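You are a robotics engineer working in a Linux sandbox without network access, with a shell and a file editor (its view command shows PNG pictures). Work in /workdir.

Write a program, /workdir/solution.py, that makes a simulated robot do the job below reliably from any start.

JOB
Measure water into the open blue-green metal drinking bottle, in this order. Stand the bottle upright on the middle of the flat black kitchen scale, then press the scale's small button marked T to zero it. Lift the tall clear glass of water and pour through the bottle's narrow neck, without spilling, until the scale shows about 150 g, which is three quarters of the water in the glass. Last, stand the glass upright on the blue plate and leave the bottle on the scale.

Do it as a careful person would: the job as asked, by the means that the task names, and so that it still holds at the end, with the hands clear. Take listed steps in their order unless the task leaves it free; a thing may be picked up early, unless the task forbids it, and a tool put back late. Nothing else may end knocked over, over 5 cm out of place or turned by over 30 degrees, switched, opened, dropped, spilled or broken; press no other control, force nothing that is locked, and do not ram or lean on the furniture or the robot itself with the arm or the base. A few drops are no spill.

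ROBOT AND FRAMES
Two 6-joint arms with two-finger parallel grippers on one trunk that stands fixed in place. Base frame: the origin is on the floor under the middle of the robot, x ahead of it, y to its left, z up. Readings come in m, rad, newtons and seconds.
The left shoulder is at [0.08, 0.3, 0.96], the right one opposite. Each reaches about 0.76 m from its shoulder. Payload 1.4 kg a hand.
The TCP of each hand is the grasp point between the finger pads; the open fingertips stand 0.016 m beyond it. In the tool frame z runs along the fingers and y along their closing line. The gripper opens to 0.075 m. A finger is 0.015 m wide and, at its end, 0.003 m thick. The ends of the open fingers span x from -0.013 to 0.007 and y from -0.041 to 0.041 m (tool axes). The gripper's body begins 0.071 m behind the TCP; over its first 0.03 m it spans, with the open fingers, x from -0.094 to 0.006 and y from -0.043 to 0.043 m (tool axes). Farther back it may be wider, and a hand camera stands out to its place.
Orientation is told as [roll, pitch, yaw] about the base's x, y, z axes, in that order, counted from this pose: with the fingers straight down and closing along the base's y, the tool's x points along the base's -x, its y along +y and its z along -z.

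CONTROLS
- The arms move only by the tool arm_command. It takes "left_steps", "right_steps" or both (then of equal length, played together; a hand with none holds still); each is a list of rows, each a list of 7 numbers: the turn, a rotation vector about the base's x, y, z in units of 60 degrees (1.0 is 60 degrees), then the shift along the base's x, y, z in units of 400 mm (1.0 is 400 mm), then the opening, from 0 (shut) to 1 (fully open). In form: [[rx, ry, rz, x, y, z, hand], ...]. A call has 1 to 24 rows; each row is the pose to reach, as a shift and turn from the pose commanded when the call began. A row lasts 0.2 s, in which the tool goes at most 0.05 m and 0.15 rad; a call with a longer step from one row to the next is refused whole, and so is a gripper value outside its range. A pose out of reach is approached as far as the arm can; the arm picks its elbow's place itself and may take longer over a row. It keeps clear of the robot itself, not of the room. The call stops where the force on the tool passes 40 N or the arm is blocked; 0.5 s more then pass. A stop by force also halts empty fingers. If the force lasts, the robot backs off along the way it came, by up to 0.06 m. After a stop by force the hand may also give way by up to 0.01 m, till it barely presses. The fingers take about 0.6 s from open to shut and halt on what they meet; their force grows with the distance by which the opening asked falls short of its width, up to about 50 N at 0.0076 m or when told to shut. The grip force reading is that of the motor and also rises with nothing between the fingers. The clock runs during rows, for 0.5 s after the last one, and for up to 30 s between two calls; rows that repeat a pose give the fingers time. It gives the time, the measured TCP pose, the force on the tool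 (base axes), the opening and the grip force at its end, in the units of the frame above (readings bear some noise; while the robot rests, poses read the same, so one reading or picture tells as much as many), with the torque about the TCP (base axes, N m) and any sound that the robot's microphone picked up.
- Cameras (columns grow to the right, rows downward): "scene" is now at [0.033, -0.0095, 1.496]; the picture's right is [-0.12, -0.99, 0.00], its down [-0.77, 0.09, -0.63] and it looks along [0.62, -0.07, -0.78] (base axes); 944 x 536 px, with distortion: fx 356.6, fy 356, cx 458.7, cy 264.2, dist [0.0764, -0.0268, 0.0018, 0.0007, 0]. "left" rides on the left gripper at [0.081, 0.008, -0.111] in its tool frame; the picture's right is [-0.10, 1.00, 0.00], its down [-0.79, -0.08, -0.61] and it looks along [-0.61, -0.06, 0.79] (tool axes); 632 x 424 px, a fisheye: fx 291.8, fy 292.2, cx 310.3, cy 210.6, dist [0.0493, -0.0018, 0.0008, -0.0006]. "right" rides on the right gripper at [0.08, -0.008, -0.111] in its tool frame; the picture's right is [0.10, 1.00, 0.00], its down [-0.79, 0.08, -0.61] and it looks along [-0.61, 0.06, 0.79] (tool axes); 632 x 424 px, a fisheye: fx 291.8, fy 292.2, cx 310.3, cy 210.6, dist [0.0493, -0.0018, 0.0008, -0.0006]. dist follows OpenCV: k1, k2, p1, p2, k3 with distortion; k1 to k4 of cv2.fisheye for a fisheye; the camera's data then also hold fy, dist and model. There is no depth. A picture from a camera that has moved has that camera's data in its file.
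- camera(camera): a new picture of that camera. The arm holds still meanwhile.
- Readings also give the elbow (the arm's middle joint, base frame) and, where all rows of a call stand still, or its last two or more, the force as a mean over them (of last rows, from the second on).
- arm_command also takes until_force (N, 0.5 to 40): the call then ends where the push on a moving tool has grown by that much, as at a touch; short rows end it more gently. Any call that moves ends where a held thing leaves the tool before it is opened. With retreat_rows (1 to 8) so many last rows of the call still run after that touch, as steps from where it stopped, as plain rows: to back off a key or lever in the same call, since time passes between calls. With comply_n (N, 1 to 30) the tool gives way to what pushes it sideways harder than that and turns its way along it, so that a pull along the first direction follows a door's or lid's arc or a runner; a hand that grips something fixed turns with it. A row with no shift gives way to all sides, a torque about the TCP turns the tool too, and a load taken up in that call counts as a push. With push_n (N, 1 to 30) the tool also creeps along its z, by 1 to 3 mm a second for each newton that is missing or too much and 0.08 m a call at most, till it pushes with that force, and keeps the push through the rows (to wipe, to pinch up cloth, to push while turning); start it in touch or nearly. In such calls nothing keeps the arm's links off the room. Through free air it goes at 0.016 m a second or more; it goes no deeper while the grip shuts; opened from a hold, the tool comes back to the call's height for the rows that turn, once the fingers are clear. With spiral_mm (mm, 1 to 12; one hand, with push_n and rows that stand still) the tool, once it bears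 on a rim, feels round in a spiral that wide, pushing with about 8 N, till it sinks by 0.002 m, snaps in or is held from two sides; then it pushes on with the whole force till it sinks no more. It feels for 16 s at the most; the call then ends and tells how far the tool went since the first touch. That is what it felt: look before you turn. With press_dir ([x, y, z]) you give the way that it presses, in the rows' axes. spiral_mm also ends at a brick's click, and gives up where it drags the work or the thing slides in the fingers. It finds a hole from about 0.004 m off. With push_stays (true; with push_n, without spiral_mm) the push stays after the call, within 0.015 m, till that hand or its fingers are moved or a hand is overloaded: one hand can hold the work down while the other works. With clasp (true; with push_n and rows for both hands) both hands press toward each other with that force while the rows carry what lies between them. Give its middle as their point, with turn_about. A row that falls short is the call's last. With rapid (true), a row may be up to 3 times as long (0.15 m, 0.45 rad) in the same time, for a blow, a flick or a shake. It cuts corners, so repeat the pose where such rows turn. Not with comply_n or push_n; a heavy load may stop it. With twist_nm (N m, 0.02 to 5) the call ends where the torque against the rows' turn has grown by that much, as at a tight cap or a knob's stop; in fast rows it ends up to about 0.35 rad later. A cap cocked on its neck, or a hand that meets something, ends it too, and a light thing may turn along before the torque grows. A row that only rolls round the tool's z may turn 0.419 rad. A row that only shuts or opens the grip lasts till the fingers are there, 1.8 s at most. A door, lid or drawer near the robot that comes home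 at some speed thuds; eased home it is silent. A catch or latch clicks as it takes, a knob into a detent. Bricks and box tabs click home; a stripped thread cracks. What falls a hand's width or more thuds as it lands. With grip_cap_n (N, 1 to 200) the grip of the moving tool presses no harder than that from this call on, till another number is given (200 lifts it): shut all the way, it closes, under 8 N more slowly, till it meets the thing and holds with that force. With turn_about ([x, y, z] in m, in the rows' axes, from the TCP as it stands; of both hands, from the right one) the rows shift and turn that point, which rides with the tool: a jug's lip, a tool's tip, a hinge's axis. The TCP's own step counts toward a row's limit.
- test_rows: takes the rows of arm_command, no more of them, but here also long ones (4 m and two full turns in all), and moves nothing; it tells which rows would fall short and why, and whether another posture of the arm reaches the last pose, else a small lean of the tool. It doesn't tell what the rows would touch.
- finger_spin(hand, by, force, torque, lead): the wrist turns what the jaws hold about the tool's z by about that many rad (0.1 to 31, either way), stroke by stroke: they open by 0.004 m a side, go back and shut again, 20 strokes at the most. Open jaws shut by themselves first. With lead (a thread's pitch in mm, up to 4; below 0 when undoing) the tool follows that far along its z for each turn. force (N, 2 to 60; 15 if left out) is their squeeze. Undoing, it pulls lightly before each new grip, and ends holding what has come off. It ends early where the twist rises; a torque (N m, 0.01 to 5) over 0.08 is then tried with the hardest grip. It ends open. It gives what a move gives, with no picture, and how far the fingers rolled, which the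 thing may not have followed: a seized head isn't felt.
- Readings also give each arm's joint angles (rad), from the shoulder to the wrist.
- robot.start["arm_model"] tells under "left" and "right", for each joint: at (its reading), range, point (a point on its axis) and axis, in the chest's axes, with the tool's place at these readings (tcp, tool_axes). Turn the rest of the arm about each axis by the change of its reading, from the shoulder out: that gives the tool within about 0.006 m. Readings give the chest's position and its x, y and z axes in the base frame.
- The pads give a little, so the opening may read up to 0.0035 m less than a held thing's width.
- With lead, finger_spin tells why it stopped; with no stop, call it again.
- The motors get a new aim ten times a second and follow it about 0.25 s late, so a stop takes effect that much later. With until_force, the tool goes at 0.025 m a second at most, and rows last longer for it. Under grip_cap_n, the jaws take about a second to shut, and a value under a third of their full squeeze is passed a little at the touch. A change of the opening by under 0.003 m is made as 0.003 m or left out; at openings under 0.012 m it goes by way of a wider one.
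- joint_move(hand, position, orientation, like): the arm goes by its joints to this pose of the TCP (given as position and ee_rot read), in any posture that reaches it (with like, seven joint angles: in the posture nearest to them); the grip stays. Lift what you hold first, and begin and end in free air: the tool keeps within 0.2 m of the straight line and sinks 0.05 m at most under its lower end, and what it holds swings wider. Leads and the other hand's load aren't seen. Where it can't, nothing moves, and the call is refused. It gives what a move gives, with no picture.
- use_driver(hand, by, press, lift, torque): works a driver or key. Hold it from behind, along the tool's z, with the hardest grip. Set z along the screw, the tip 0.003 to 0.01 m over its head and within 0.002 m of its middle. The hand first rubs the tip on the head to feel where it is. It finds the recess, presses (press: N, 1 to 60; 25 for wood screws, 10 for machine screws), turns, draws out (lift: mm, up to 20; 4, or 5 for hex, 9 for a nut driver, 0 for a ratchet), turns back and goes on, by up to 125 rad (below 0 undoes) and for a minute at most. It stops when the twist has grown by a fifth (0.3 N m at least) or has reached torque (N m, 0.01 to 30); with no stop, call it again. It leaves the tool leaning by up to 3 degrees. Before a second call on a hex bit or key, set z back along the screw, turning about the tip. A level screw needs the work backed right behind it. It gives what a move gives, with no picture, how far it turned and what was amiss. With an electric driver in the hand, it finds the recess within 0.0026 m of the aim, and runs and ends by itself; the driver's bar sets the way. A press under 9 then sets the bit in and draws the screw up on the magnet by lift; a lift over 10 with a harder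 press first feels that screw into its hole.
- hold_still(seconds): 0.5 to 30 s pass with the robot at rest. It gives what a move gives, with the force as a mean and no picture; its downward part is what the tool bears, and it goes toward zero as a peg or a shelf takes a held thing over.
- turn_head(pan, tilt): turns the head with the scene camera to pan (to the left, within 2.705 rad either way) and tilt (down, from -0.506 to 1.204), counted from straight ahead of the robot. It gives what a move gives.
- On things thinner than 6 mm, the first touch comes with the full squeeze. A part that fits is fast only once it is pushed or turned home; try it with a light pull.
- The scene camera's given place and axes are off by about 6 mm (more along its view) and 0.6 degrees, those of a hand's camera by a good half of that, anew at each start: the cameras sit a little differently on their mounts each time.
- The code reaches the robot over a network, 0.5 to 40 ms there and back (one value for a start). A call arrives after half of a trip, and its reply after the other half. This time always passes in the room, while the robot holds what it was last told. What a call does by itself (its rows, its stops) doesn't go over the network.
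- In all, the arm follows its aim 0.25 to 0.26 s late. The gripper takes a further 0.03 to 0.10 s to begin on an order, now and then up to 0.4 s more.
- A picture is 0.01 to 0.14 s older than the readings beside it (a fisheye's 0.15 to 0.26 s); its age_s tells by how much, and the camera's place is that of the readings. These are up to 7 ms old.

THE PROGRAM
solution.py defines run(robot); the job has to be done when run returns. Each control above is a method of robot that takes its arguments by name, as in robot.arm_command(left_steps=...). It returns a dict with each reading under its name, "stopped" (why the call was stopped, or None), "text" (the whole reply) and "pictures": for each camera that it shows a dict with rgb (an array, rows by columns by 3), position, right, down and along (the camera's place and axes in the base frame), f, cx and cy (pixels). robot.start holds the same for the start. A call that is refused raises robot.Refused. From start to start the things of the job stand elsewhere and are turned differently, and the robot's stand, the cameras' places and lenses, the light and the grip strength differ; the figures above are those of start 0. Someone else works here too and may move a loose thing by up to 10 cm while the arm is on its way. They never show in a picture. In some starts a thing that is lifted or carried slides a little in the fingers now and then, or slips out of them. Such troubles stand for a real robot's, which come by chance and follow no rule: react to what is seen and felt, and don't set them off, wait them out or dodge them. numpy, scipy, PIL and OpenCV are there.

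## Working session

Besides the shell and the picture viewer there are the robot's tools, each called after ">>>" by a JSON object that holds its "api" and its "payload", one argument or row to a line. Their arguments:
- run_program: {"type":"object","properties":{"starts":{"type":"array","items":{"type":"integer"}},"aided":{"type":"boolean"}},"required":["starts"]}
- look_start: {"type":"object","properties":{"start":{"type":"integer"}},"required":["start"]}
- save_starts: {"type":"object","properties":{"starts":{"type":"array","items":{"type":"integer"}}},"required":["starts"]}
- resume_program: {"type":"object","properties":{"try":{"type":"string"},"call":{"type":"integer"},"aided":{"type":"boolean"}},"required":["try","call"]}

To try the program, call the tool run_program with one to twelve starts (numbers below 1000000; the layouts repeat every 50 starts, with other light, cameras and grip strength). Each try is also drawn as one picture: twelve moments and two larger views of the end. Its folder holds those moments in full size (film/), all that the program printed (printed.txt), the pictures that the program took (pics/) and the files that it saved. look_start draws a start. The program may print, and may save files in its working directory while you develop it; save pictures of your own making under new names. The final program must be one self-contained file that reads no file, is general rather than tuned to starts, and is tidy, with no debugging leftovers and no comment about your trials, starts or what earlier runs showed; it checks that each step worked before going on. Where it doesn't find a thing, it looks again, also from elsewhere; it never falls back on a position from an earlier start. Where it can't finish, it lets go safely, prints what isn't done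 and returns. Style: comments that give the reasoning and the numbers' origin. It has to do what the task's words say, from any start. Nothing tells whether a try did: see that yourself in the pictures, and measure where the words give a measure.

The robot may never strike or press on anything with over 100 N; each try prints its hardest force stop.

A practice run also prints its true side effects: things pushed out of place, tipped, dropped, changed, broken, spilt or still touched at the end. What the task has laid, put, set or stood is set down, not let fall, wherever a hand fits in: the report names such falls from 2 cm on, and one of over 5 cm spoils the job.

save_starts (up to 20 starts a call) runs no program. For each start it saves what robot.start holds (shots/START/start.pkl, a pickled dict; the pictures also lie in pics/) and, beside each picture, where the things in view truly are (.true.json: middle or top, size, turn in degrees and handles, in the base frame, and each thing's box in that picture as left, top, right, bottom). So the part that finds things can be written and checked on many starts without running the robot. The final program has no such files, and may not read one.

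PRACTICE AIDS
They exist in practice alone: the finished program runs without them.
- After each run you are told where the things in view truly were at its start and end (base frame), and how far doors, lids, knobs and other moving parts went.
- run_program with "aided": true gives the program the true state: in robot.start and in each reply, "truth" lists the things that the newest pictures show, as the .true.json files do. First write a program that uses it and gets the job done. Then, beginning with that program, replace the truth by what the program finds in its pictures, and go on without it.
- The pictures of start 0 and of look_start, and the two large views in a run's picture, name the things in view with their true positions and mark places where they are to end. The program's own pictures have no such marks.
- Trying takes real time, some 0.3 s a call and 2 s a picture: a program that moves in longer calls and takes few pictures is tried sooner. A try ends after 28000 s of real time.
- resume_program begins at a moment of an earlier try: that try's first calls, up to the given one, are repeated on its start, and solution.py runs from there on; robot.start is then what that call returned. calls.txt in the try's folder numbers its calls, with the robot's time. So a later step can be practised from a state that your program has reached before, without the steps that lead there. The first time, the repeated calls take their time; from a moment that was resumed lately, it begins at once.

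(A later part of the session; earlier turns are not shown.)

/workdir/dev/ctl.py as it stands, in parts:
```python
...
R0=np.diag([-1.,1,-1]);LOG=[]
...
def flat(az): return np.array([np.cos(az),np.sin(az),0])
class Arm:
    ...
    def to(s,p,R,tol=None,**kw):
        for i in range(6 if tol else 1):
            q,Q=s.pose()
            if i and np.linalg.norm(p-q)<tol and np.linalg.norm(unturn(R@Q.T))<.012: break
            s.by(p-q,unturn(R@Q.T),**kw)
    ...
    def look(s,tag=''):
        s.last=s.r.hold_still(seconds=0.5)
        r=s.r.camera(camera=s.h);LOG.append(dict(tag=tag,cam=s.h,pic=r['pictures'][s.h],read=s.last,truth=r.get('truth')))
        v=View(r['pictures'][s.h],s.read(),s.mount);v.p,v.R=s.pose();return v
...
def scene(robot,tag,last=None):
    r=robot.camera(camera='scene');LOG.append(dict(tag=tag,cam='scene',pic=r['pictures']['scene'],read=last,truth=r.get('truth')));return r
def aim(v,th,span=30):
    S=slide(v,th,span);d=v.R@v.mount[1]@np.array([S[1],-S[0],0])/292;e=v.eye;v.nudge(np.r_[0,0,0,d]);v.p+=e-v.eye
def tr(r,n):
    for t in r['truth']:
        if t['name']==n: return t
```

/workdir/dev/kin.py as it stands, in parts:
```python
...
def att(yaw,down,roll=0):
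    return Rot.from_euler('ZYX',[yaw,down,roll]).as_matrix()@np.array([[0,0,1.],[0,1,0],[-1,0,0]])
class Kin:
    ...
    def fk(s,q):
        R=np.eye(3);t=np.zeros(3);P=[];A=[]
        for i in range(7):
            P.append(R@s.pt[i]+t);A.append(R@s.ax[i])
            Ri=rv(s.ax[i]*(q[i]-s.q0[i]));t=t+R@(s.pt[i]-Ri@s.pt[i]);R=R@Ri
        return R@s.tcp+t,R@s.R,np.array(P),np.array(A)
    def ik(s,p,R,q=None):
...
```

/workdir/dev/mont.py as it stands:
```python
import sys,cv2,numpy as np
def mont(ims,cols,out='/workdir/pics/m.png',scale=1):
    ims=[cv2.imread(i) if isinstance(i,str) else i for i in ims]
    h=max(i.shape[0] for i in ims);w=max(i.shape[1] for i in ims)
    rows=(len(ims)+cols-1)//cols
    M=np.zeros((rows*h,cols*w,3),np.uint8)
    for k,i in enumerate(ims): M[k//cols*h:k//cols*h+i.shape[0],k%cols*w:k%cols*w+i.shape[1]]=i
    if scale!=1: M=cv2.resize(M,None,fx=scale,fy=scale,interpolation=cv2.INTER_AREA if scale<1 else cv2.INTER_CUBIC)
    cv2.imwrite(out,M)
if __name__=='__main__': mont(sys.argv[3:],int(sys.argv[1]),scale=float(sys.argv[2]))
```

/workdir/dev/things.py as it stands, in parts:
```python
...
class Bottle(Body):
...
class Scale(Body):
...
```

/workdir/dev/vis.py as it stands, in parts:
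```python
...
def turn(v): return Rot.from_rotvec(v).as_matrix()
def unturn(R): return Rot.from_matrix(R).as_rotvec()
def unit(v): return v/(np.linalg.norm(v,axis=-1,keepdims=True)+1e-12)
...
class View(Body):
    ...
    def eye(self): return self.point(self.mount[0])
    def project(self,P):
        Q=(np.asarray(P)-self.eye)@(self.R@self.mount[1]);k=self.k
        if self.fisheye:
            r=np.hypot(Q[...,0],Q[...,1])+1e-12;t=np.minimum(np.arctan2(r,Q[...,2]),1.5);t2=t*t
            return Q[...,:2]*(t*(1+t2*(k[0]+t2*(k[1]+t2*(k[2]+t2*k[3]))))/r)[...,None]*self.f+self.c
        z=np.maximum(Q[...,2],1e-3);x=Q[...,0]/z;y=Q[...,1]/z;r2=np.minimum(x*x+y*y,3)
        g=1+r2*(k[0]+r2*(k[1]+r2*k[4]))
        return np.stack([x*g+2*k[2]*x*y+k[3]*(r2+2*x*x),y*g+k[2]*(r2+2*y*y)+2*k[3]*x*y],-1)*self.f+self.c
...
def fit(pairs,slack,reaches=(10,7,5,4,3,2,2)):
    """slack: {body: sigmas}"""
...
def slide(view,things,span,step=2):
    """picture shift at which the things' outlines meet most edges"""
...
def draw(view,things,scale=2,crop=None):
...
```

```bash
cd /workdir; grep -v -E '^(left_|right_|chest|head|clock|right joints|left joints)' runs/005_start0/printed.txt | sed -n 5,62p | cut -c1-200; cat > dev/show.py <<'E'
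import sys;sys.path.insert(0,'dev')
import pickle,numpy as np,cv2
from mont import mont
L=pickle.load(open(sys.argv[1]+'/log.pkl','rb'))
if len(sys.argv)==2: print([(i,l['tag'],l['cam'][0]) for i,l in enumerate(L)]);sys.exit()
o=[]
for a in sys.argv[4:]:
    l=L[int(a)];im=l['pic']['rgb'][...,::-1].copy()
    if l['cam']=='scene': im=cv2.resize(im[70:282,280:596],None,fx=2,fy=2,interpolation=cv2.INTER_CUBIC)
    cv2.putText(im,a+' '+l['tag'],(5,415),0,.6,(0,255,255),1);o.append(im)
mont(o,int(sys.argv[2]),scale=float(sys.argv[3]))
E
python3 dev/show.py runs/005_start0
```

```text
  left n 9 t 11.6 dp [ 232.  -179.1  -49.6] p [0.4784 0.2236 1.0397] None [-5.7, 1.2, -1.6] 0.0749 0.1
[(109, 112), (34, 54)]
   err [  5.6003   1.1245 -15.6672] [-1.0954  3.9072  0.5008]
  left n 3 t 13.8 dp [ 55.1 -15.4   1.1] p [0.5351 0.2067 1.0477] None [-1.0, 2.0, 4.1] 0.0749 0.0
  left n 1 t 14.5 dp [-1.7  1.4 -7. ] p [0.5349 0.2069 1.0423] None [0.7, 0.0, 1.7] 0.0749 0.1
[(86, 87), (31, 54)]
   err [  7.8611   0.7904 -16.9977] [-0.8825  4.0058 -0.6139]
  left n 1 t 16.3 dp [21.  -3.2 -0.3] p [0.553  0.205  1.0349] None [-5.5, 1.6, -0.8] 0.0749 0.0
  left n 1 t 17.0 dp [ 2.8 -1.3  7.1] p [0.5569 0.2036 1.0447] None [-1.2, 1.2, 2.0] 0.0749 0.0
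[(62, 83), (35, 54)]
   err [  8.1107   1.4036 -17.5395] [-0.6792  3.6441 -1.0903]
  left n 1 t 18.8 dp [-1.5 -0.7 -2.4] p [0.5566 0.2027 1.0444] None [-0.6, -0.4, 0.6] 0.0749 0.0
[(63, 83), (33, 54)]
   err [  8.4184   1.3039 -17.6492] [-0.6956  3.6582 -1.2708]
  left n 1 t 20.6 dp [33.  -5.9 -1.8] p [0.588  0.1971 1.0415] None [-5.2, 1.6, 0.1] 0.0749 0.1
  left n 1 t 23.1 dp [0. 0. 0.] p [0.5881 0.1971 1.0417] None [-3.7, 0.9, 0.4] 0.0669 49.6
  left n 2 t 25.1 dp [ 1.4 -0.3 45.9] p [0.5898 0.1971 1.0578] None [2.3, -0.2, -4.8] 0.0669 50.1
  left n 10 t 28.6 dp [  99.7 -148.1   27.7] p [0.6902 0.0507 1.1019] None [-11.4, 5.6, -5.4] 0.0669 50.1
  left n 1 t 29.4 dp [ -0.6  -2.  -16.3] p [0.6899 0.049  1.0878] None [-0.4, -0.6, 0.8] 0.0669 50.1
{'name': 'drinking bottle', 'centre': [0.7, 0.052, 1.052], 'size': [0.068, 0.067, 0.195], 'yaw': -158.0, 'tilt': 1, 'foot_top_z': [0.954, 1.15]}
  left n 12 t 31.4 dp [  0.   0. -60.] p [0.6877 0.0503 1.0787] stopped in row 2 (left hand): the force on the tool changed by as much as was asked; the commanded pose now lies on the row's line, as f
stopped in row 2 (left hand): the force on the tool changed by as much as was asked; the commanded pose now lies on the row's line, as far along as the tool got
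{'name': 'drinking bottle', 'centre': [0.697, 0.053, 1.043], 'size': [0.068, 0.067, 0.195], 'yaw': -158.0, 'tilt': 2, 'foot_top_z': [0.943, 1.142]}
  left n 1 t 33.8 dp [0. 0. 0.] p [0.6878 0.0504 1.0789] None [-3.6, 0.9, -1.5] 0.0749 0.1
  left n 5 t 36.4 dp [-83.8  32.8  10. ] p [0.6077 0.0813 1.0902] None [8.0, -2.3, 1.7] 0.0749 0.0
  left n 10 t 40.0 dp [-286.3  187.2   27.6] p [0.3213 0.2688 1.129 ] None [1.3, 1.9, 1.3] 0.0749 0.0
  left n 6 t 41.8 dp [-79.7 129.9 -31.4] p [0.2405 0.3996 1.0968] None [-1.2, 2.3, 4.2] 0.0749 0.0
{'name': 'drinking bottle', 'centre': [0.693, 0.054, 1.025], 'size': [0.068, 0.067, 0.195], 'yaw': -158.0, 'tilt': 0, 'foot_top_z': [0.928, 1.123]}
  right n 1 t 43.6 dp [0. 0. 0.] p [ 0.2499 -0.3992  1.0923] None [-0.6, -0.1, -0.3] 0.0 32.2
  right n 8 t 45.7 dp [ 50.1 199.2 115.7] p [ 0.3007 -0.2024  1.2072] None [-0.1, -1.4, -2.7] 0.0 33.1
  right n 9 t 48.0 dp [233.3 197.4 -48.2] p [ 0.5244 -0.0134  1.1687] None [-4.0, -4.0, -3.8] 0.0 32.8
  right n 4 t 49.3 dp [  39.6   -6.6 -129.7] p [ 0.5616 -0.017   1.0411] None [3.7, 1.9, 3.9] 0.0 33.3
  right n 1 t 50.0 dp [ 2.4 -3.  -2.1] p [ 0.5628 -0.0199  1.0338] None [1.4, 2.1, 2.5] 0.0 33.5
  right n 1 t 50.8 dp [ 1.2 -0.1  5.2] p [ 0.5644 -0.0193  1.0346] None [-3.8, -1.8, -2.4] 0.0 32.7
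  right n 1 t 51.5 dp [-0.4 -0.7  4.4] p [ 0.5647 -0.0195  1.0362] None [8.0, 4.7, 5.0] 0.0 32.9
[(41, 110), (89, 134)]
   err [-1.9695  0.4301 -8.2465] [-0.1271  2.5881 -1.0185]
  right n 2 t 53.5 dp [ 21.2   9.3 -36.7] p [ 0.5864 -0.0101  1.006 ] None [-10.4, -5.0, -5.0] 0.0 32.5
  right n 1 t 54.2 dp [-0.4 -0.3 -6.8] p [ 0.586  -0.0106  1.    ] None [-1.4, -0.4, 0.2] 0.0 33.0
[(29, 110), (87, 134)]
   err [-2.3261 -0.0685 -7.0704] [-0.1509  2.5441 -1.1521]
  right n 1 t 56.0 dp [ 10.4   5.6 -31.9] p [ 0.5964 -0.0051  0.9721] None [1.7, 1.1, 2.7] 0.0 32.5
  right n 1 t 56.7 dp [-0.1  0.2 -4. ] p [ 0.5963 -0.005   0.9667] None [-0.1, 0.0, 1.7] 0.0 32.9
[(18, 112), (77, 134)]
   err [-2.8019 -0.8777 -6.8715] [-0.4216  2.6468 -1.2255]
  right n 1 t 58.5 dp [-11.3  -5.6  -4.5] p [ 0.5881 -0.0091  0.9554] None [9.3, 6.2, 2.4] 0.0 33.0
  right n 1 t 59.2 dp [-3.1 -1.5  6.7] p [ 0.5855 -0.0108  0.9564] None [7.3, 4.8, 1.1] 0.0 32.9
  right n 1 t 59.9 dp [-0.5  0.2  5.7] p [ 0.5812 -0.0123  0.9555] None [-2.3, -0.9, -2.3] 0.0 32.7
  right n 1 t 60.6 dp [3.8 1.7 6.6] p [ 0.584  -0.011   0.9613] None [2.2, 1.8, -1.3] 0.0 32.2
  right n 10 t 62.7 dp [  0.   0. -40.] p [ 0.5861 -0.0102  0.9586] stopped in row 3 (right hand): the force on the tool changed by as much as was asked; the commanded pose now lies on the row's line,
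stopped in row 3 (right hand): the force on the tool changed by as much as was asked; the commanded pose now lies on the row's line, as far along as the tool got
{'name': 'kitchen scale tare button', 'centre': [0.594, -0.005, 0.929], 'handles': [[0.594, -0.005, 0.93]], 'moves': 'slides', 'axis': [0.0, 0.0, -1.0], 'now': 0.0004, 'shut_open': [0.0, 0.002]}
  right n 3 t 65.0 dp [-20.   0. 100.] p [ 0.5664 -0.013   1.0661] None [-11.5, -6.9, -7.2] 0.0 32.7
  right n 5 t 67.3 dp [-100.    0.  120.] p [ 0.4927 -0.0124  1.15  ] None [-3.6, -2.4, -2.0] 0.0 33.2
  right n 8 t 69.6 dp [-189.9 -186.7   56.9] p [ 0.3042 -0.197   1.2084] None [2.3, -1.0, 4.4] 0.0 33.1
  right n 5 t 71.1 dp [116.1 -18.  -96.5] p [ 0.4171 -0.2145  1.1136] None [1.1, -0.2, 4.0] 0.0749 0.0
  right n 4 t 72.4 dp [ 51.9  10.9 -91.7] p [ 0.47   -0.2044  1.0218] None [-2.4, 0.3, 1.0] 0.0749 0.1
[(71, 112), (93, 98)] [0.0901 0.014  0.0285 0.0297 0.031 ]
[(0, 'survey', 's'), (1, 'bottle', 'l'), (2, 'bottle', 'l'), (3, 'bottle', 'l'), (4, 'bottle', 'l'), (5, 'bottle in', 'l'), (6, 'bottle held', 'l'), (7, 'bottle up', 'l'), (8, 'bottle over', 'l'), (9, 'bottle over', 's'), (10, 'bottle down', 'l'), (11, 'bottle down', 's'), (12, 'bottle free', 'l'), (13, 'bottle left', 'l'), (14, 'placed', 's'), (15, 'button', 'r'), (16, 'button', 'r'), (17, 'button', 'r'), (18, 'button', 's'), (19, 'button', 'r'), (20, 'pressed', 'r'), (21, 'pressed', 's'), (22, 'after', 'r'), (23, 'glass', 'r'), (24, 'glass', 'r'), (25, 'glass', 'r'), (26, 'glass', 'r'), (27, 'glass in', 'r'), (28, 'glass held', 'r'), (29, 'glass up', 'r'), (30, 'glass up', 's')]
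```

```bash
cd /workdir; python3 dev/show.py runs/005_start0 3 1 6 8 11 15 19 21 27 29 30
```

```text
(no output)
```

View /workdir/pics/m.png

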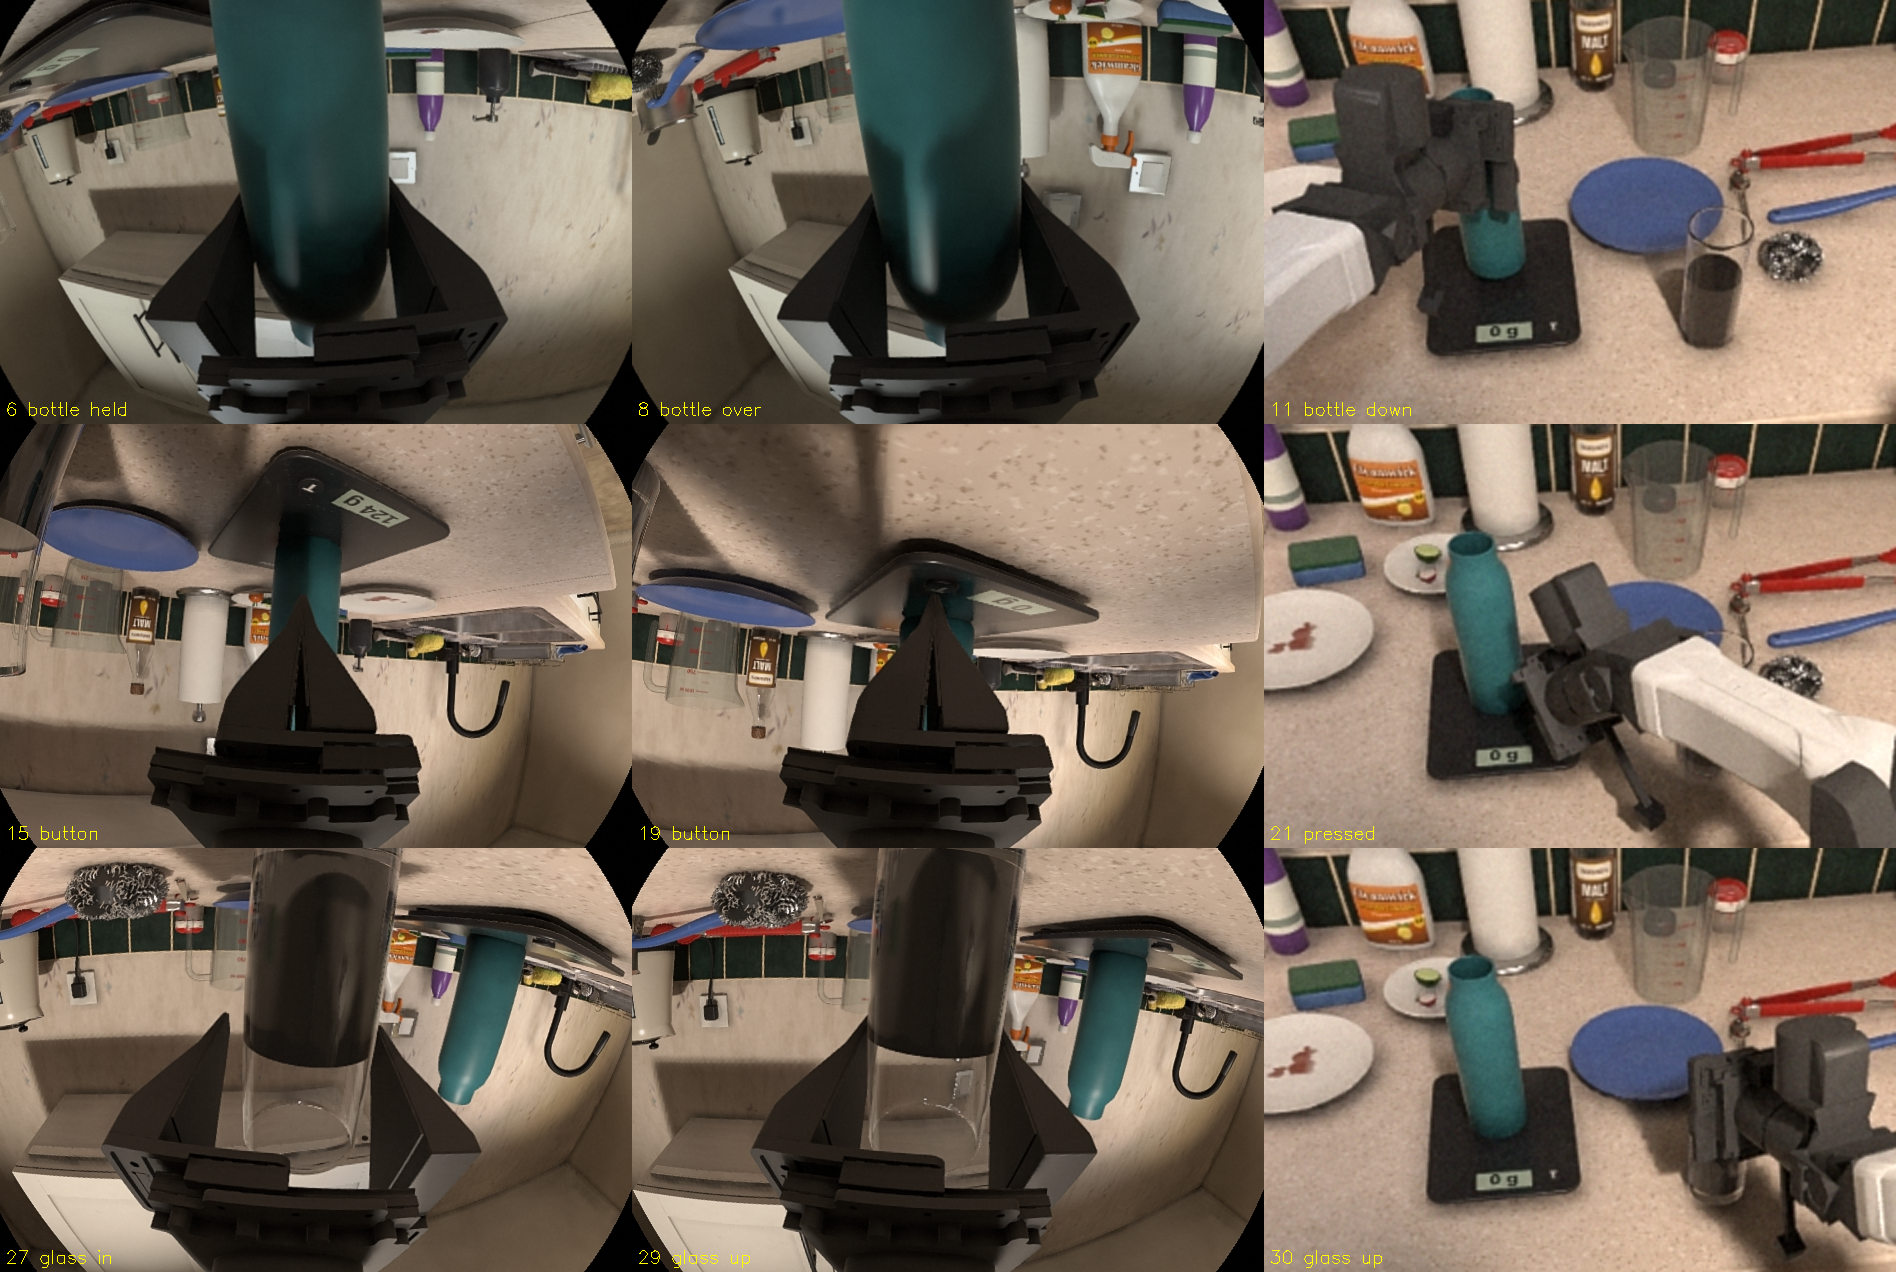

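```bash
cd /workdir; cat > dev/fing2.py <<'E'
import sys;sys.path.insert(0,'dev')
from ctl import *;from mont import mont
L=pickle.load(open('runs/004_start0/log.pkl','rb'))
# rough triangulation of outline vertices by fitting a polyline model
class Fingers(Body):
    # outline of the +y finger, (x,y,z), y from its inner face: inner edge base -> tip -> outer edge
    S=np.array([[-.03,0,-.045],[-.010,0,.005],[-.005,0,.016],[.001,0.001,.016],[.002,.003,.014],[.004,.008,-.01],[.004,.018,-.045]])
    def __init__(s,w,shape=None): super().__init__([0,0,0]);s.w=w;s.shape=s.S.ravel().copy()
    def pts(s,side): return (s.shape.reshape(-1,3)+[0,s.w/2,0])*[1,side,1]
o=[]
for i in (2,1,0,5,4,3):
    l=L[i];h=l['cam'];rd=(np.array(l['read'][h+'_position']),Rot.from_euler('xyz',l['read'][h+'_ee_rot']).as_matrix()@R0)
    v=View(l['pic'],rd);print(v.mount[0],l['read'][h+'_opening']);v.p=np.zeros(3);v.R=np.eye(3)
    im=cv2.resize((np.clip(v.rgb/255,0,1)**.5*255).astype(np.uint8)[150:350,160:470,::-1],None,fx=2,fy=2,interpolation=cv2.INTER_CUBIC)
    f=Fingers(l['read'][h+'_opening'])
    for sd in(-1,1):
        uv=(v.project(f.pts(sd))+.5-[160,150])*2-.5
        cv2.polylines(im,[uv.round().astype(np.int32)],False,(0,0,255),1)
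    o.append(im)
mont(o,3)
E
python3 dev/fing2.py
```

```text
[ 0.0803  0.0075 -0.1108] 0.0749
[ 0.0803  0.0075 -0.1108] 0.038
[ 0.0803  0.0075 -0.111 ] 0.0
[ 0.0806 -0.0073 -0.1118] 0.0749
[ 0.0805 -0.0074 -0.1118] 0.038
[ 0.0806 -0.0074 -0.1117] 0.0
```

View /workdir/pics/m.png

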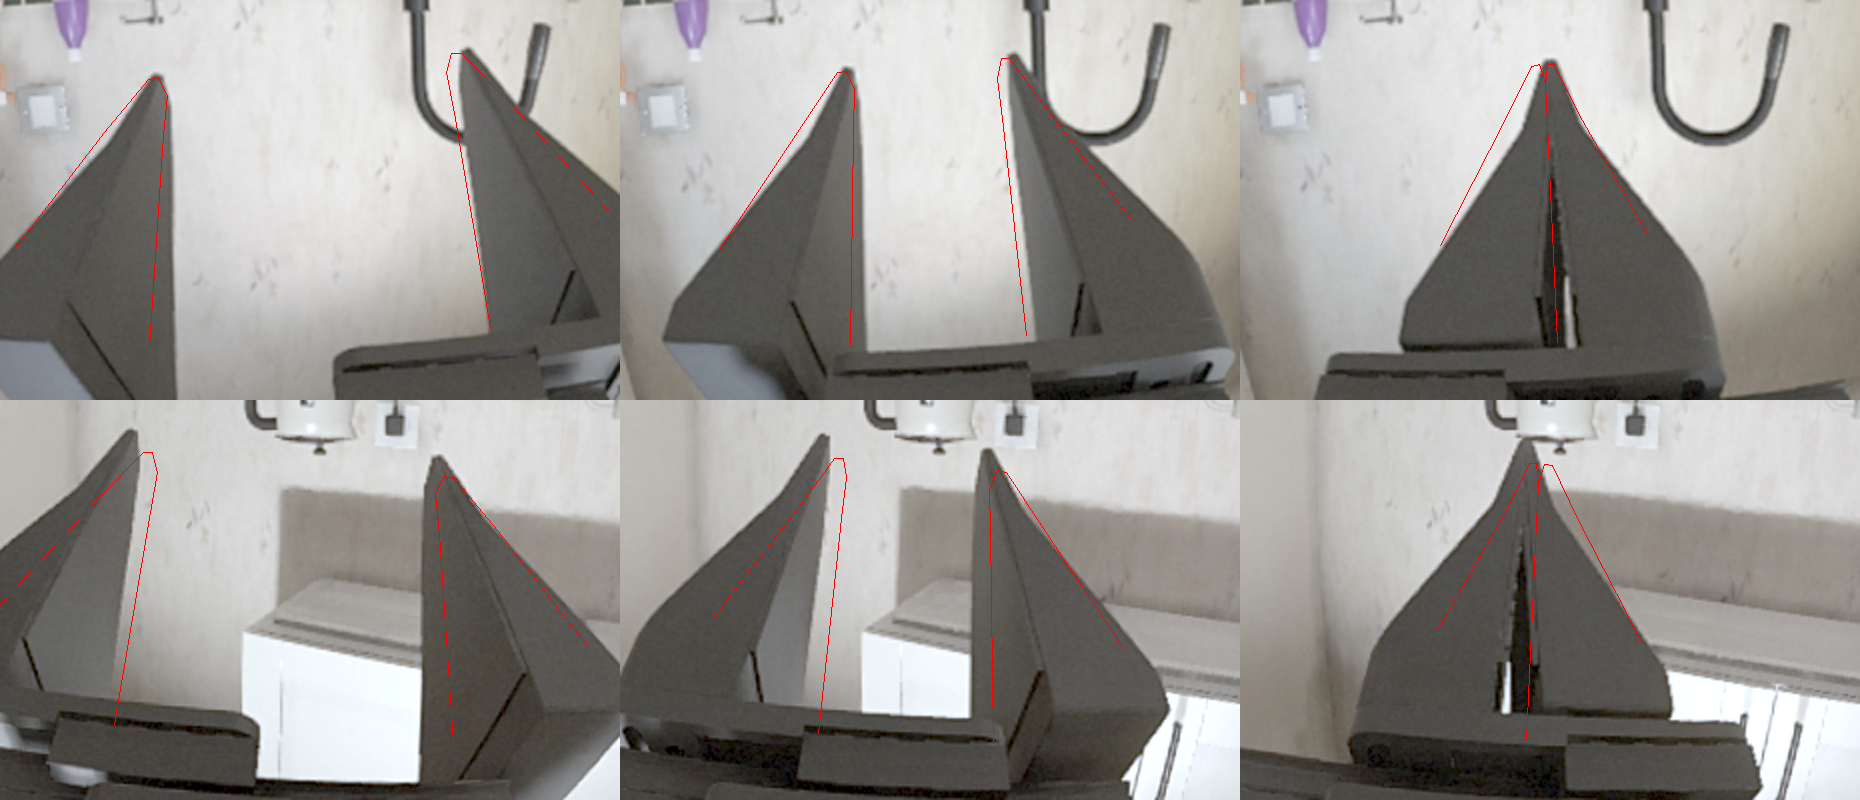

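```bash
cd /workdir; cat > dev/fing3.py <<'E'
import sys;sys.path.insert(0,'dev')
from ctl import *;from mont import mont
import vis
L=pickle.load(open('runs/004_start0/log.pkl','rb'))
CUR={}
class Fingers(Body):
    S=np.array([[-.036,0,-.04],[-.0085,0,.006],[-.002,0,.016],[.002,0.0015,.016],[.003,.003,.010],[.004,.007,-.005],[.004,.017,-.04]])
    def __init__(s): super().__init__([0,0,0]);s.shape=s.S.ravel().copy()
    def outline(s,eye):
        o=[];pts=s.shape.reshape(-1,3)+[0,CUR['w']/2,0];N=[10,4,1,3,5,10]
        for side in(-1,1):
            q=pts*[1,side,1]
            for i,n in enumerate(N):
                if CUR['w']<.01 and i<3: continue
                a,b=q[i],q[i+1];t=unit(b-a);O=np.array([0,-side,0.]) if i<2 else (np.array([1,0,1.]) if i==2 else np.array([0,side,0.]))
                o.append((a+(b-a)*((np.arange(n)+.5)/n)[:,None],np.tile(t,(n,1)),np.tile(O,(n,1)),np.ones(n,bool)))
        return [('dark',[np.concatenate(x) for x in zip(*o)])]
tr0=vis.trace
def tr1(v,t): CUR['w']=v.w;return tr0(v,t)
vis.trace=tr1
MOUNT={'left':(np.array([.0805,.008,-.111]),np.array([[-0.0973,-0.7868,-0.6094],[0.9953,-0.0771,-0.0593],[-0.0003,-0.6123,0.7906]])),'right':(np.array([.0805,-.008,-.111]),np.array([[0.0976,-0.7868,-0.6094],[0.9952,0.077,0.0599],[-0.0002,-0.6123,0.7906]]))}
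def mk(pic,h,w):
    v=View(pic,(np.zeros(3),np.eye(3)),MOUNT[h]);v.w=w;return v
V=[]
for s in range(40):
    st=pickle.load(open(f'shots/{s}/start.pkl','rb'))
    for h in('left','right'): V.append(mk(st['pictures'][h],h,.075))
F=Fingers();sl=[.0035]*3+[.006]*3
# shared pose for the multi-opening pictures: solved through the thing's pose
groups=[[mk(L[i]['pic'],L[i]['cam'],L[i]['read'][L[i]['cam']+'_opening']) for i in g] for g in((0,1,2),(3,4,5))]
for g in groups:
    f=Fingers();f.shape=F.shape.copy()
    print(fit([(v,f) for v in g],{f:sl},(14,10,6,4,3)))
    sh=[.004,0,.004, .003,0,.003, .002,0,.0001, .0002,.001,.0001, .002,.002,.003, .003,.002,.004, .004,.004,.004]
    print(fit([(v,f) for v in g],{f:sl+sh},(5,4,3,2,2,2)),fit.rms,f.p*1000,np.degrees(unturn(f.R)));print(f.shape.reshape(-1,3).round(4).tolist());F.shape=f.shape.copy() if g is groups[0] else (F.shape+f.shape)/2
R=[]
for v in V:
    S=slide(v,[F],20,2);d=v.R@v.mount[1]@np.array([-S[0],-S[1],0])/292*.13;v.p+=d
    r=fit([(v,F)],{v:sl},(6,4,3,2,2));R.append(np.r_[v.p*1000,np.degrees(unturn(v.R)),r[0][0]/r[0][1],fit.rms])
R=np.array(R);print(R[::2].mean(0),R[1::2].mean(0),R.std(0),R[:,6].min(),np.sort(R[:,6])[:8],sep='\n')
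mont([vis.draw(V[i],[F],2,(620,400)) for i in np.argsort(R[:,6])[[0,1,2,3,40,70]]],3)
E
python3 dev/fing3.py
```

```text
[(10, 36), (40, 66), (22, 66)]
[(30, 36), (45, 66), (58, 66)] 0.4840711601765535 [ 1.5831  2.7874 -2.1099] [ 0.1818  0.0884 -0.0747]
[[-0.0417, -0.0, -0.0361], [-0.0118, -0.0, 0.0081], [-0.0017, 0.0, 0.016], [0.002, 0.0015, 0.016], [0.0048, 0.0025, 0.0099], [0.0057, 0.0057, -0.014], [0.0064, 0.016, -0.0403]]
[(32, 36), (60, 66), (63, 66)]
[(35, 36), (61, 66), (63, 66)] 0.4631453021686632 [ 4.5279 -4.7234  1.913 ] [-0.0694  0.2677  0.0949]
[[-0.0422, -0.0, -0.0358], [-0.0129, -0.0, 0.0087], [-0.0015, 0.0, 0.016], [0.002, 0.0013, 0.016], [0.0054, 0.0018, 0.0103], [0.0058, 0.0061, -0.0158], [0.0063, 0.016, -0.0403]]
[-2.6417 -0.3195 -1.1986 -0.0755 -0.1983  0.0644  0.9265  0.3236]
[-1.7889  0.6121 -2.2262 -0.0046 -0.148  -0.0226  0.7602  0.3614]
[2.2629 2.3649 3.7137 0.1357 0.0665 0.0869 0.1174 0.0506]
0.36363636363636365
[0.3636 0.5152 0.5455 0.6212 0.6212 0.6364 0.6667 0.6818]
```

View /workdir/pics/m.png

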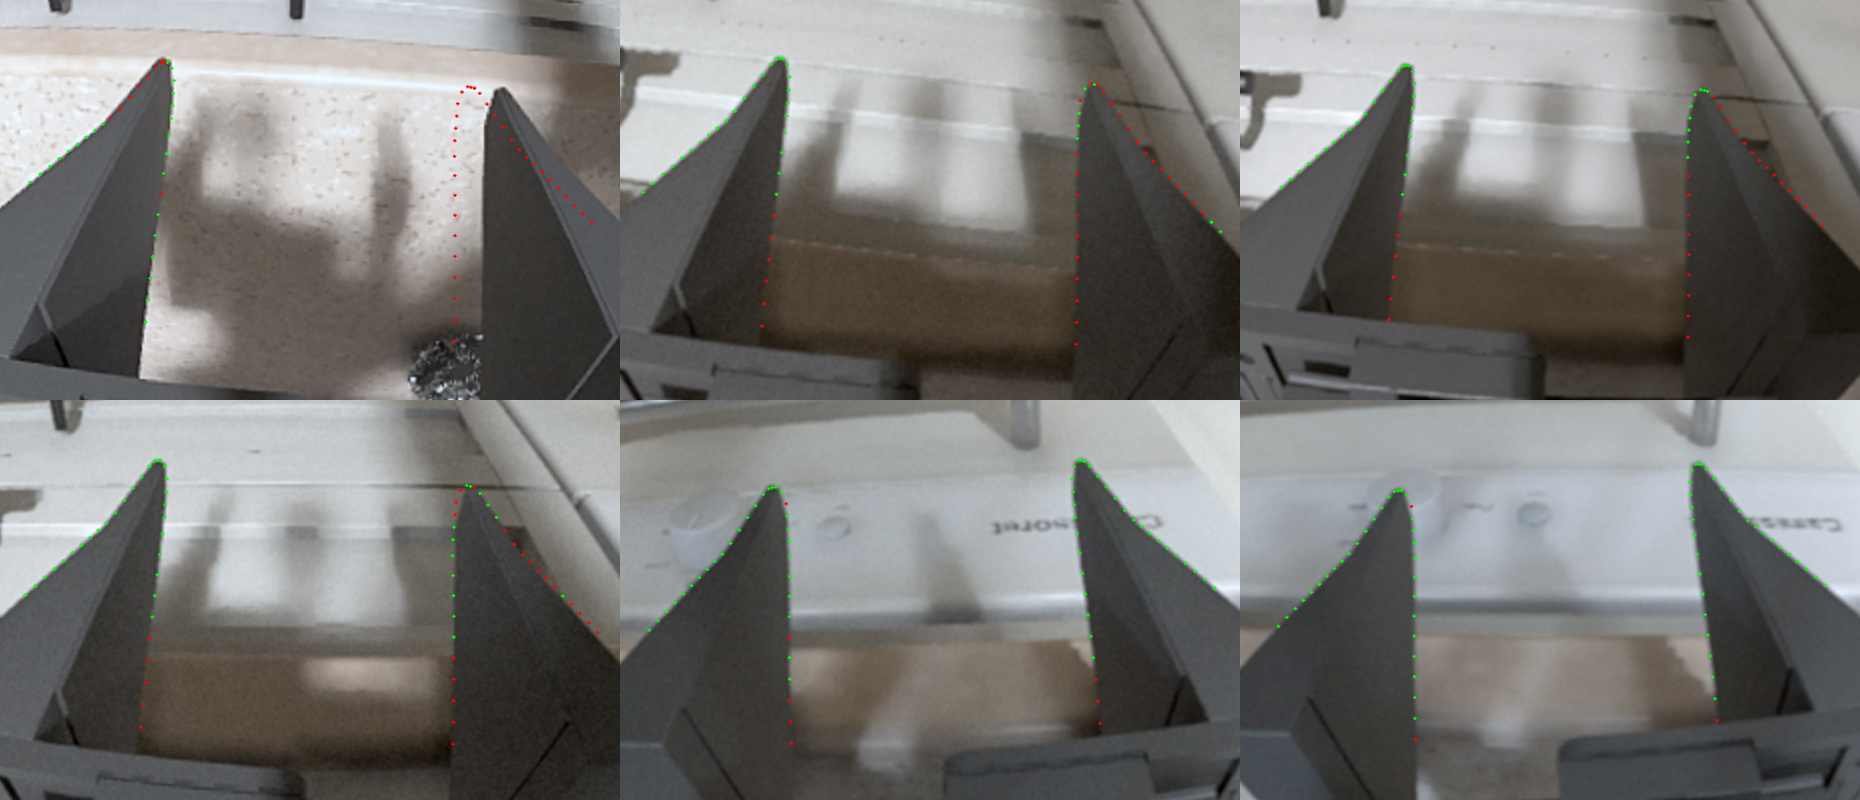

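```bash
cd /workdir; cat > dev/tau.py <<'E'
import sys;sys.path.insert(0,'dev')
from kin import *
np.set_printoptions(precision=2,suppress=True,linewidth=200)
st=pickle.load(open('shots/0/start.pkl','rb'))
K={h:Kin(st['arm_model'][h],np.array(st['chest position'])) for h in('left','right')}
for l in pickle.load(open(sys.argv[1]+'/log.pkl','rb')):
    h=l['cam']
    if h=='scene':continue
    r=l['read'];p,R,P,A=K[h].fk(np.array(r[h+'_joint angles']))
    F=np.array(r[h+'_contact_force']);M=np.array(r[h+'_moment'])
    tau=(A*(M+np.cross(p-P,F))).sum(1);lev=np.cross(p-P[4],[0,0,1])@A[4]
    print(f"{l['tag']:12s}",F,M,'tau',tau[[0,1,3,4,5,6]],'Fz4 %.2f'%(tau[4]/lev),'fk-read',(p-r[h+'_position'])*1000,r[h+'_ee_rot'])
print(r['text'][:600])
E
python3 dev/tau.py runs/005_start0
```

```text
bottle       [-3.   1.4 -1.6] [-0.03  0.03  0.05] tau [-0.41  0.42  1.32  0.78  0.17  0.01] Fz4 -3.77 fk-read [ 0.11 -0.47  0.31] [-0.04, -1.18, -0.136]
bottle       [ 0.1 -0.2  2.2] [-0.02  0.05 -0.02] tau [ 0.11 -0.96 -1.   -0.48 -0.05  0.03] Fz4 2.05 fk-read [-0.17 -0.31  0.11] [0.269, -1.426, -0.461]
bottle       [-1.2  1.   0.4] [-0.01  0.   -0.04] tau [-0.34 -0.31  0.06  0.01  0.09 -0.03] Fz4 -0.05 fk-read [-0.15 -0.38 -0.53] [0.175, -1.426, -0.342]
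bottle       [-0.8  0.6  1. ] [-0.03  0.05 -0.02] tau [-0.2  -0.52 -0.26 -0.12  0.05  0.01] Fz4 0.51 fk-read [-0.1  -0.14 -0.49] [0.173, -1.424, -0.344]
bottle in    [-4.1  1.4 -1.5] [-0.04 -0.04 -0.03] tau [-0.29  0.38  1.41  0.64  0.09 -0.  ] Fz4 -2.76 fk-read [-0.11 -0.07 -0.47] [0.178, -1.423, -0.342]
bottle held  [-4.4  0.6 -0.2] [ 0.05 -0.1  -0.03] tau [ 0.17 -0.34  0.79  0.31 -0.03 -0.06] Fz4 -1.33 fk-read [ 0.13  0.1  -0.16] [0.152, -1.422, -0.313]
bottle up    [ 0.6  0.2 -2.7] [ 0.01 -0.07 -0.03] tau [-0.14  1.39  1.11  0.49  0.02 -0.04] Fz4 -2.17 fk-read [ 0.22 -0.08  0.26] [0.117, -1.351, -0.277]
bottle over  [-2.   0.9 -1.6] [-0.07 -0.02  0.03] tau [-0.09  0.73  0.88  0.5   0.05  0.06] Fz4 -2.16 fk-read [-0.28 -0.27  0.98] [0.168, -1.417, -0.52]
bottle down  [-2.7  1.2 -1.6] [-0.07 -0.04 -0.01] tau [-0.07  0.63  0.94  0.56  0.02  0.04] Fz4 -2.44 fk-read [0.32 0.33 0.12] [0.141, -1.388, -0.494]
bottle free  [-4.1  1.  -1.6] [0.04 0.12 0.01] tau [ 0.38  0.68  1.22  0.85 -0.07  0.03] Fz4 -3.73 fk-read [ 0.22  0.33 -0.28] [0.142, -1.387, -0.492]
bottle left  [ 5.  -1.5  1. ] [ 0.02  0.02 -0.05] tau [-0.22  0.13 -1.06 -0.64  0.   -0.04] Fz4 2.79 fk-read [-0.01 -0.32  0.21] [0.147, -1.398, -0.499]
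button       [3.6 2.3 1.8] [-0.01  0.06 -0.04] tau [ 0.11 -0.62 -1.25 -1.03 -0.03  0.05] Fz4 6.59 fk-read [0.01 0.39 0.98] [-0.005, -0.869, 0.513]
button       [-4.7 -2.9 -2.1] [ 0.1   0.02 -0.02] tau [-0.18  0.97  1.61  1.35 -0.    0.08] Fz4 -9.23 fk-read [-0.12 -0.15  0.03] [-0.032, -0.825, 0.546]
button       [-0.2  0.8  1.8] [ 0.    0.06 -0.01] tau [ 0.48 -1.01 -0.7  -0.25 -0.14  0.06] Fz4 1.73 fk-read [-0.37  0.35 -0.01] [-0.03, -0.82, 0.545]
button       [ 2.2  0.6 -1. ] [-0.04 -0.01 -0.04] tau [-0.36  0.59 -0.02 -0.28  0.15 -0.03] Fz4 1.89 fk-read [-0.03 -0.11  0.07] [-0.019, -0.822, 0.539]
pressed      [6.1 3.8 0.8] [-0.11  0.09 -0.02] tau [ 0.21 -0.37 -1.61 -1.38 -0.01 -0.02] Fz4 9.30 fk-read [-0.39  0.3  -0.45] [-0.018, -0.834, 0.539]
after        [-5.7 -4.2 -3.7] [ 0.04 -0.05  0.05] tau [-0.44  1.27  2.01  1.84  0.1  -0.06] Fz4 -11.96 fk-read [-0.28  0.19  0.21] [-0.024, -0.862, 0.541]
glass        [-1.4  0.2  1.3] [-0.05  0.03  0.08] tau [ 0.3  -0.56 -0.29 -0.07 -0.15 -0.04] Fz4 0.34 fk-read [0.04 0.05 0.34] [-0.063, -1.225, 0.297]
glass        [-4.1 -0.8 -0.1] [-0.03  0.01  0.05] tau [ 0.12 -0.16  0.94  0.4  -0.06 -0.03] Fz4 -1.73 fk-read [-0.31  0.31 -0.02] [-0.171, -1.393, 0.391]
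glass        [-2.1 -0.2 -0.2] [ 0.02 -0.07  0.  ] tau [ 0.14 -0.09  0.45  0.15 -0.04  0.02] Fz4 -0.65 fk-read [-0.16 -0.67 -0.59] [-0.182, -1.398, 0.412]
glass        [-0.4 -0.6  0.1] [ 0.03 -0.02 -0.06] tau [-0.31 -0.1   0.04 -0.    0.14  0.01] Fz4 0.02 fk-read [-0.26 -0.47 -0.69] [-0.182, -1.398, 0.412]
glass in     [-5.4 -0.9 -0.2] [ 0.05 -0.06 -0.01] tau [ 0.17 -0.27  1.13  0.44 -0.05  0.05] Fz4 -1.91 fk-read [ 0.04 -0.37  0.35] [-0.18, -1.395, 0.409]
glass held   [-3.9  0.   0.3] [ 0.04 -0.13  0.02] tau [ 0.49 -0.5   0.5   0.12 -0.17  0.05] Fz4 -0.52 fk-read [ 0.04 -0.51  0.51] [-0.199, -1.391, 0.442]
glass up     [ 0.6  0.2 -6.3] [ 0.04 -0.21  0.08] tau [ 0.11  3.02  2.52  1.08 -0.09 -0.02] Fz4 -4.99 fk-read [-0.02  0.21  0.14] [-0.12, -1.274, 0.352]
clock: 87.2
left_position: [0.2405, 0.3997, 1.0954]
left_ee_rot: [0.077, -1.194, 0.394]
left_contact_force: [0.2, 0.3, -0.6]
left_mean force: [0.02, -0.02, 0.05]
left_moment: [-0.03, 0.01, 0.03]
left_opening: 0.0749
left_grip_force: 0.0
left_joint angles: [-0.539, -1.072, 0.0, 2.302, 0.717, 1.513, -0.054]
left_elbow: [-0.1222, 0.1908, 1.0861]
right_position: [0.5732, -0.1816, 1.0201]
right_ee_rot: [-0.12, -1.274, 0.352]
right_contact_force: [0.6, 0.2, -6.3]
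right_mean force: [0.36, 0.13, -6.96]
right_moment: [0.04, -0.21, 0.08]
right_opening: 0.0616
right_grip_force: 49.6
right_joint angles: [
```

```bash
cd /workdir; cat > dev/reach.py <<'E'
import sys;sys.path.insert(0,'dev')
from kin import *
np.set_printoptions(precision=2,suppress=True,linewidth=200)
st=pickle.load(open('shots/0/start.pkl','rb'))
K={h:Kin(st['arm_model'][h],np.array(st['chest position'])) for h in('left','right')}
k=K['right']
Rg=att(0,np.radians(12));pg=np.array([0,0,.095])   # tool in the glass frame
for pan in([.698,.05],[.548,-.05],[.598,-.1]):
  lip=np.r_[pan,1.123+.022];az=np.arctan2(pan[1]+.3,pan[0]-.06)
  print(pan,np.degrees(az))
  for dpsi in(-30,-15,0,15):
    row=[]
    for sp in(0,10,20,30):
        m=[]
        for th in(50,65,85):
            G=Rot.from_euler('ZXZ',[az+np.radians(dpsi),-np.radians(th),-np.radians(sp)]).as_matrix()
            G0=Rot.from_euler('ZX',[az+np.radians(dpsi),-np.radians(th)]).as_matrix()
            foot=lip-G0@[0,.031,.15]
            q,e,mm=k.ik(foot+G@pg,G@Rg);m.append(mm.min() if e<1e-3 else -e*10)
        row.append(np.array(m))
    print(dpsi,*row)
# sag calibration
L=pickle.load(open('runs/005_start0/log.pkl','rb'))
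for h,i,j,dp in(('right',28,29,[1.7,-1.1,49.6]),('left',6,7,[1.4,-.3,45.9])):
    k=K[h];q0=np.array(L[i]['read'][h+'_joint angles']);q1=np.array(L[j]['read'][h+'_joint angles'])
    p,R,P,A=k.fk(q0);qc,_,_=k.ik(p+np.array(dp)/1000,R,q0)
    print('deflection',np.round(q1-qc,3)*1000,'lever',(A*np.cross(p-P,[0,0,-1])).sum(1)*1000)
E
python3 dev/reach.py
```

```text
[0.698, 0.05] 28.748703217535592
-30 [-0.43 -0.45 -0.46] [-0.39 -0.38 -0.39] [-0.44 -0.41 -0.41] [-0.59 -0.57 -0.48]
-15 [-0.24 -0.26 -0.25] [-0.18 -0.17 -0.13] [-0.21 -0.17 -0.17] [-0.32 -0.27 -0.22]
0 [-0.2  -0.16 -0.14] [-0.09 -0.04  0.25] [-0.05  0.21  0.4 ] [-0.15 -0.07 -0.06]
15 [-0.26 -0.19 -0.14] [-0.1  -0.05  0.31] [0.21 0.4  0.46] [ 0.21  0.3  -0.02]
[0.548, -0.05] 27.125840246299237
-30 [0.68 0.63 0.59] [0.54 0.54 0.4 ] [0.42 0.49 0.21] [0.23 0.08 0.02]
-15 [1.02 0.97 0.59] [0.87 0.87 0.5 ] [0.73 0.62 0.41] [0.48 0.29 0.16]
0 [1.2  0.94 0.58] [1.08 0.93 0.57] [0.83 0.68 0.52] [0.58 0.39 0.23]
15 [1.15 0.9  0.57] [1.08 0.96 0.62] [0.85 0.7  0.53] [0.62 0.44 0.26]
[0.598, -0.1] 20.39247696223096
-30 [0.69 0.64 0.6 ] [0.55 0.55 0.4 ] [0.43 0.5  0.22] [0.31 0.16 0.08]
-15 [1.03 0.97 0.59] [0.88 0.88 0.5 ] [0.74 0.67 0.42] [0.54 0.35 0.22]
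0 [1.2  0.94 0.58] [1.11 0.93 0.57] [0.87 0.71 0.55] [0.62 0.44 0.28]
15 [1.15 0.9  0.57] [1.11 0.96 0.62] [0.88 0.73 0.57] [0.66 0.48 0.3 ]
deflection [ 6. 45.  0. 21. 55. 16.  3.] lever [  0.   510.9    0.   452.49 229.05  -0.08   1.56]
deflection [-0. 36.  0.  9. 27. -0. -0.] lever [  0.   518.17   0.   463.42 231.1   -1.31   0.95]
```

```bash
cd /workdir; cat >> dev/ctl.py <<'E'
import kin
ST=pickle.load(open('/workdir/shots/0/start.pkl','rb'))
KIN={h:kin.Kin(ST['arm_model'][h],np.array(ST['chest position'])) for h in('left','right')}
E
cat > solution.py <<'E'
import sys
sys.path.insert(0,'/workdir/dev')
from ctl import *
def run(robot):
    try: job(robot)
    finally: pickle.dump(LOG,open('log.pkl','wb'))
def job(robot):
    print(robot.start.keys())
    L=Arm(robot,'left');a=Arm(robot,'right');a.open=0
    prev=pickle.load(open('/workdir/runs/005_start0/log.pkl','rb'))[28]['read']
    Rr=Rot.from_euler('xyz',prev['right_ee_rot']).as_matrix()@R0
    a.ep=np.array([4.3,3.2,-9.7])/1000;a.eR=Rr.T@turn(np.radians([1.29,2.45,-.13]))@Rr
    p0,Rt=np.array(prev['right_position'])+a.ep,Rr@a.eR
    az0=a.az(p0);G=turn([0,0,az0]);Rg=G.T@Rt;pg=np.array([0,0,p0[2]-.91])
    a.to(p0+[0,0,.04],Rt,tol=.004,step=.015);a.look('glass up');print(tr(scene(robot,'glass up'),'tall glass'))
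    b=Bottle([.693,.054,.928]);sc=Scale([.68,.05,.91])
    azl=L.az(b.p);R=att(azl-.25,0,-90);eye=b.p-.25*flat(azl)+[0,0,.17]
    L.to(np.array([.33,.3,1.12]),att(-.3,0,-90));L.to(eye-R@[.08,.008,-.111],R,tol=.005);L.look('watch')
    az=a.az(b.p)+np.radians(12);left=flat(az+np.pi/2)
    def pose(th,off=0,dz=0):
        G=Rot.from_euler('ZXZ',[az,-np.radians(th),-np.radians(20)]).as_matrix();G0=Rot.from_euler('ZX',[az,-np.radians(th)]).as_matrix()
        lip=b.p+[0,0,.195+.028+dz]-(.008+off)*left
        return lip-G0@[0,.031,.15]+G@pg,G@Rg
    a.to(np.array([.64,-.11,1.10]),att(a.az(b.p),10),step=.015,turnstep=.06)
    for th,off,dz in((20,.07,0),(40,.045,.01),(52,.02,.015),(56,0,.008)):
        a.to(*pose(th,off,dz),step=.012,turnstep=.06,tol=.004);v=a.look(f'tilt {th}');aim(v,[b]);print(fit([(v,b)],{v:[.01]*3+[.03]*3}));print((v.p-a.pose()[0])*1000,np.degrees(unturn(v.R@a.pose()[1].T)))
        L.look(f'tilt {th}');print(tr(scene(robot,f'tilt {th}',a.last),'tall glass'))
    for th in(59,62,65,68,71,74,76,78,79,80):
        a.to(*pose(th),step=.005,turnstep=.02);robot.hold_still(seconds=1.5)
        print('th',th,np.degrees(np.arccos((a.pose()[1]@Rg.T)[2,2])))
        L.look(f'tilt {th}');print(tr(scene(robot,f'tilt {th}',a.last),'tall glass'))
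        if th in(65,78): a.look(f'tilt {th}')
    a.to(*pose(55,0,.01),step=.01,turnstep=.1);L.look('back');print(LOG[-1]['truth'][:6])
E
tail -2 runs/005_start0/calls.txt
```

```text
103 87.2 s camera
104 87.2 s camera
```

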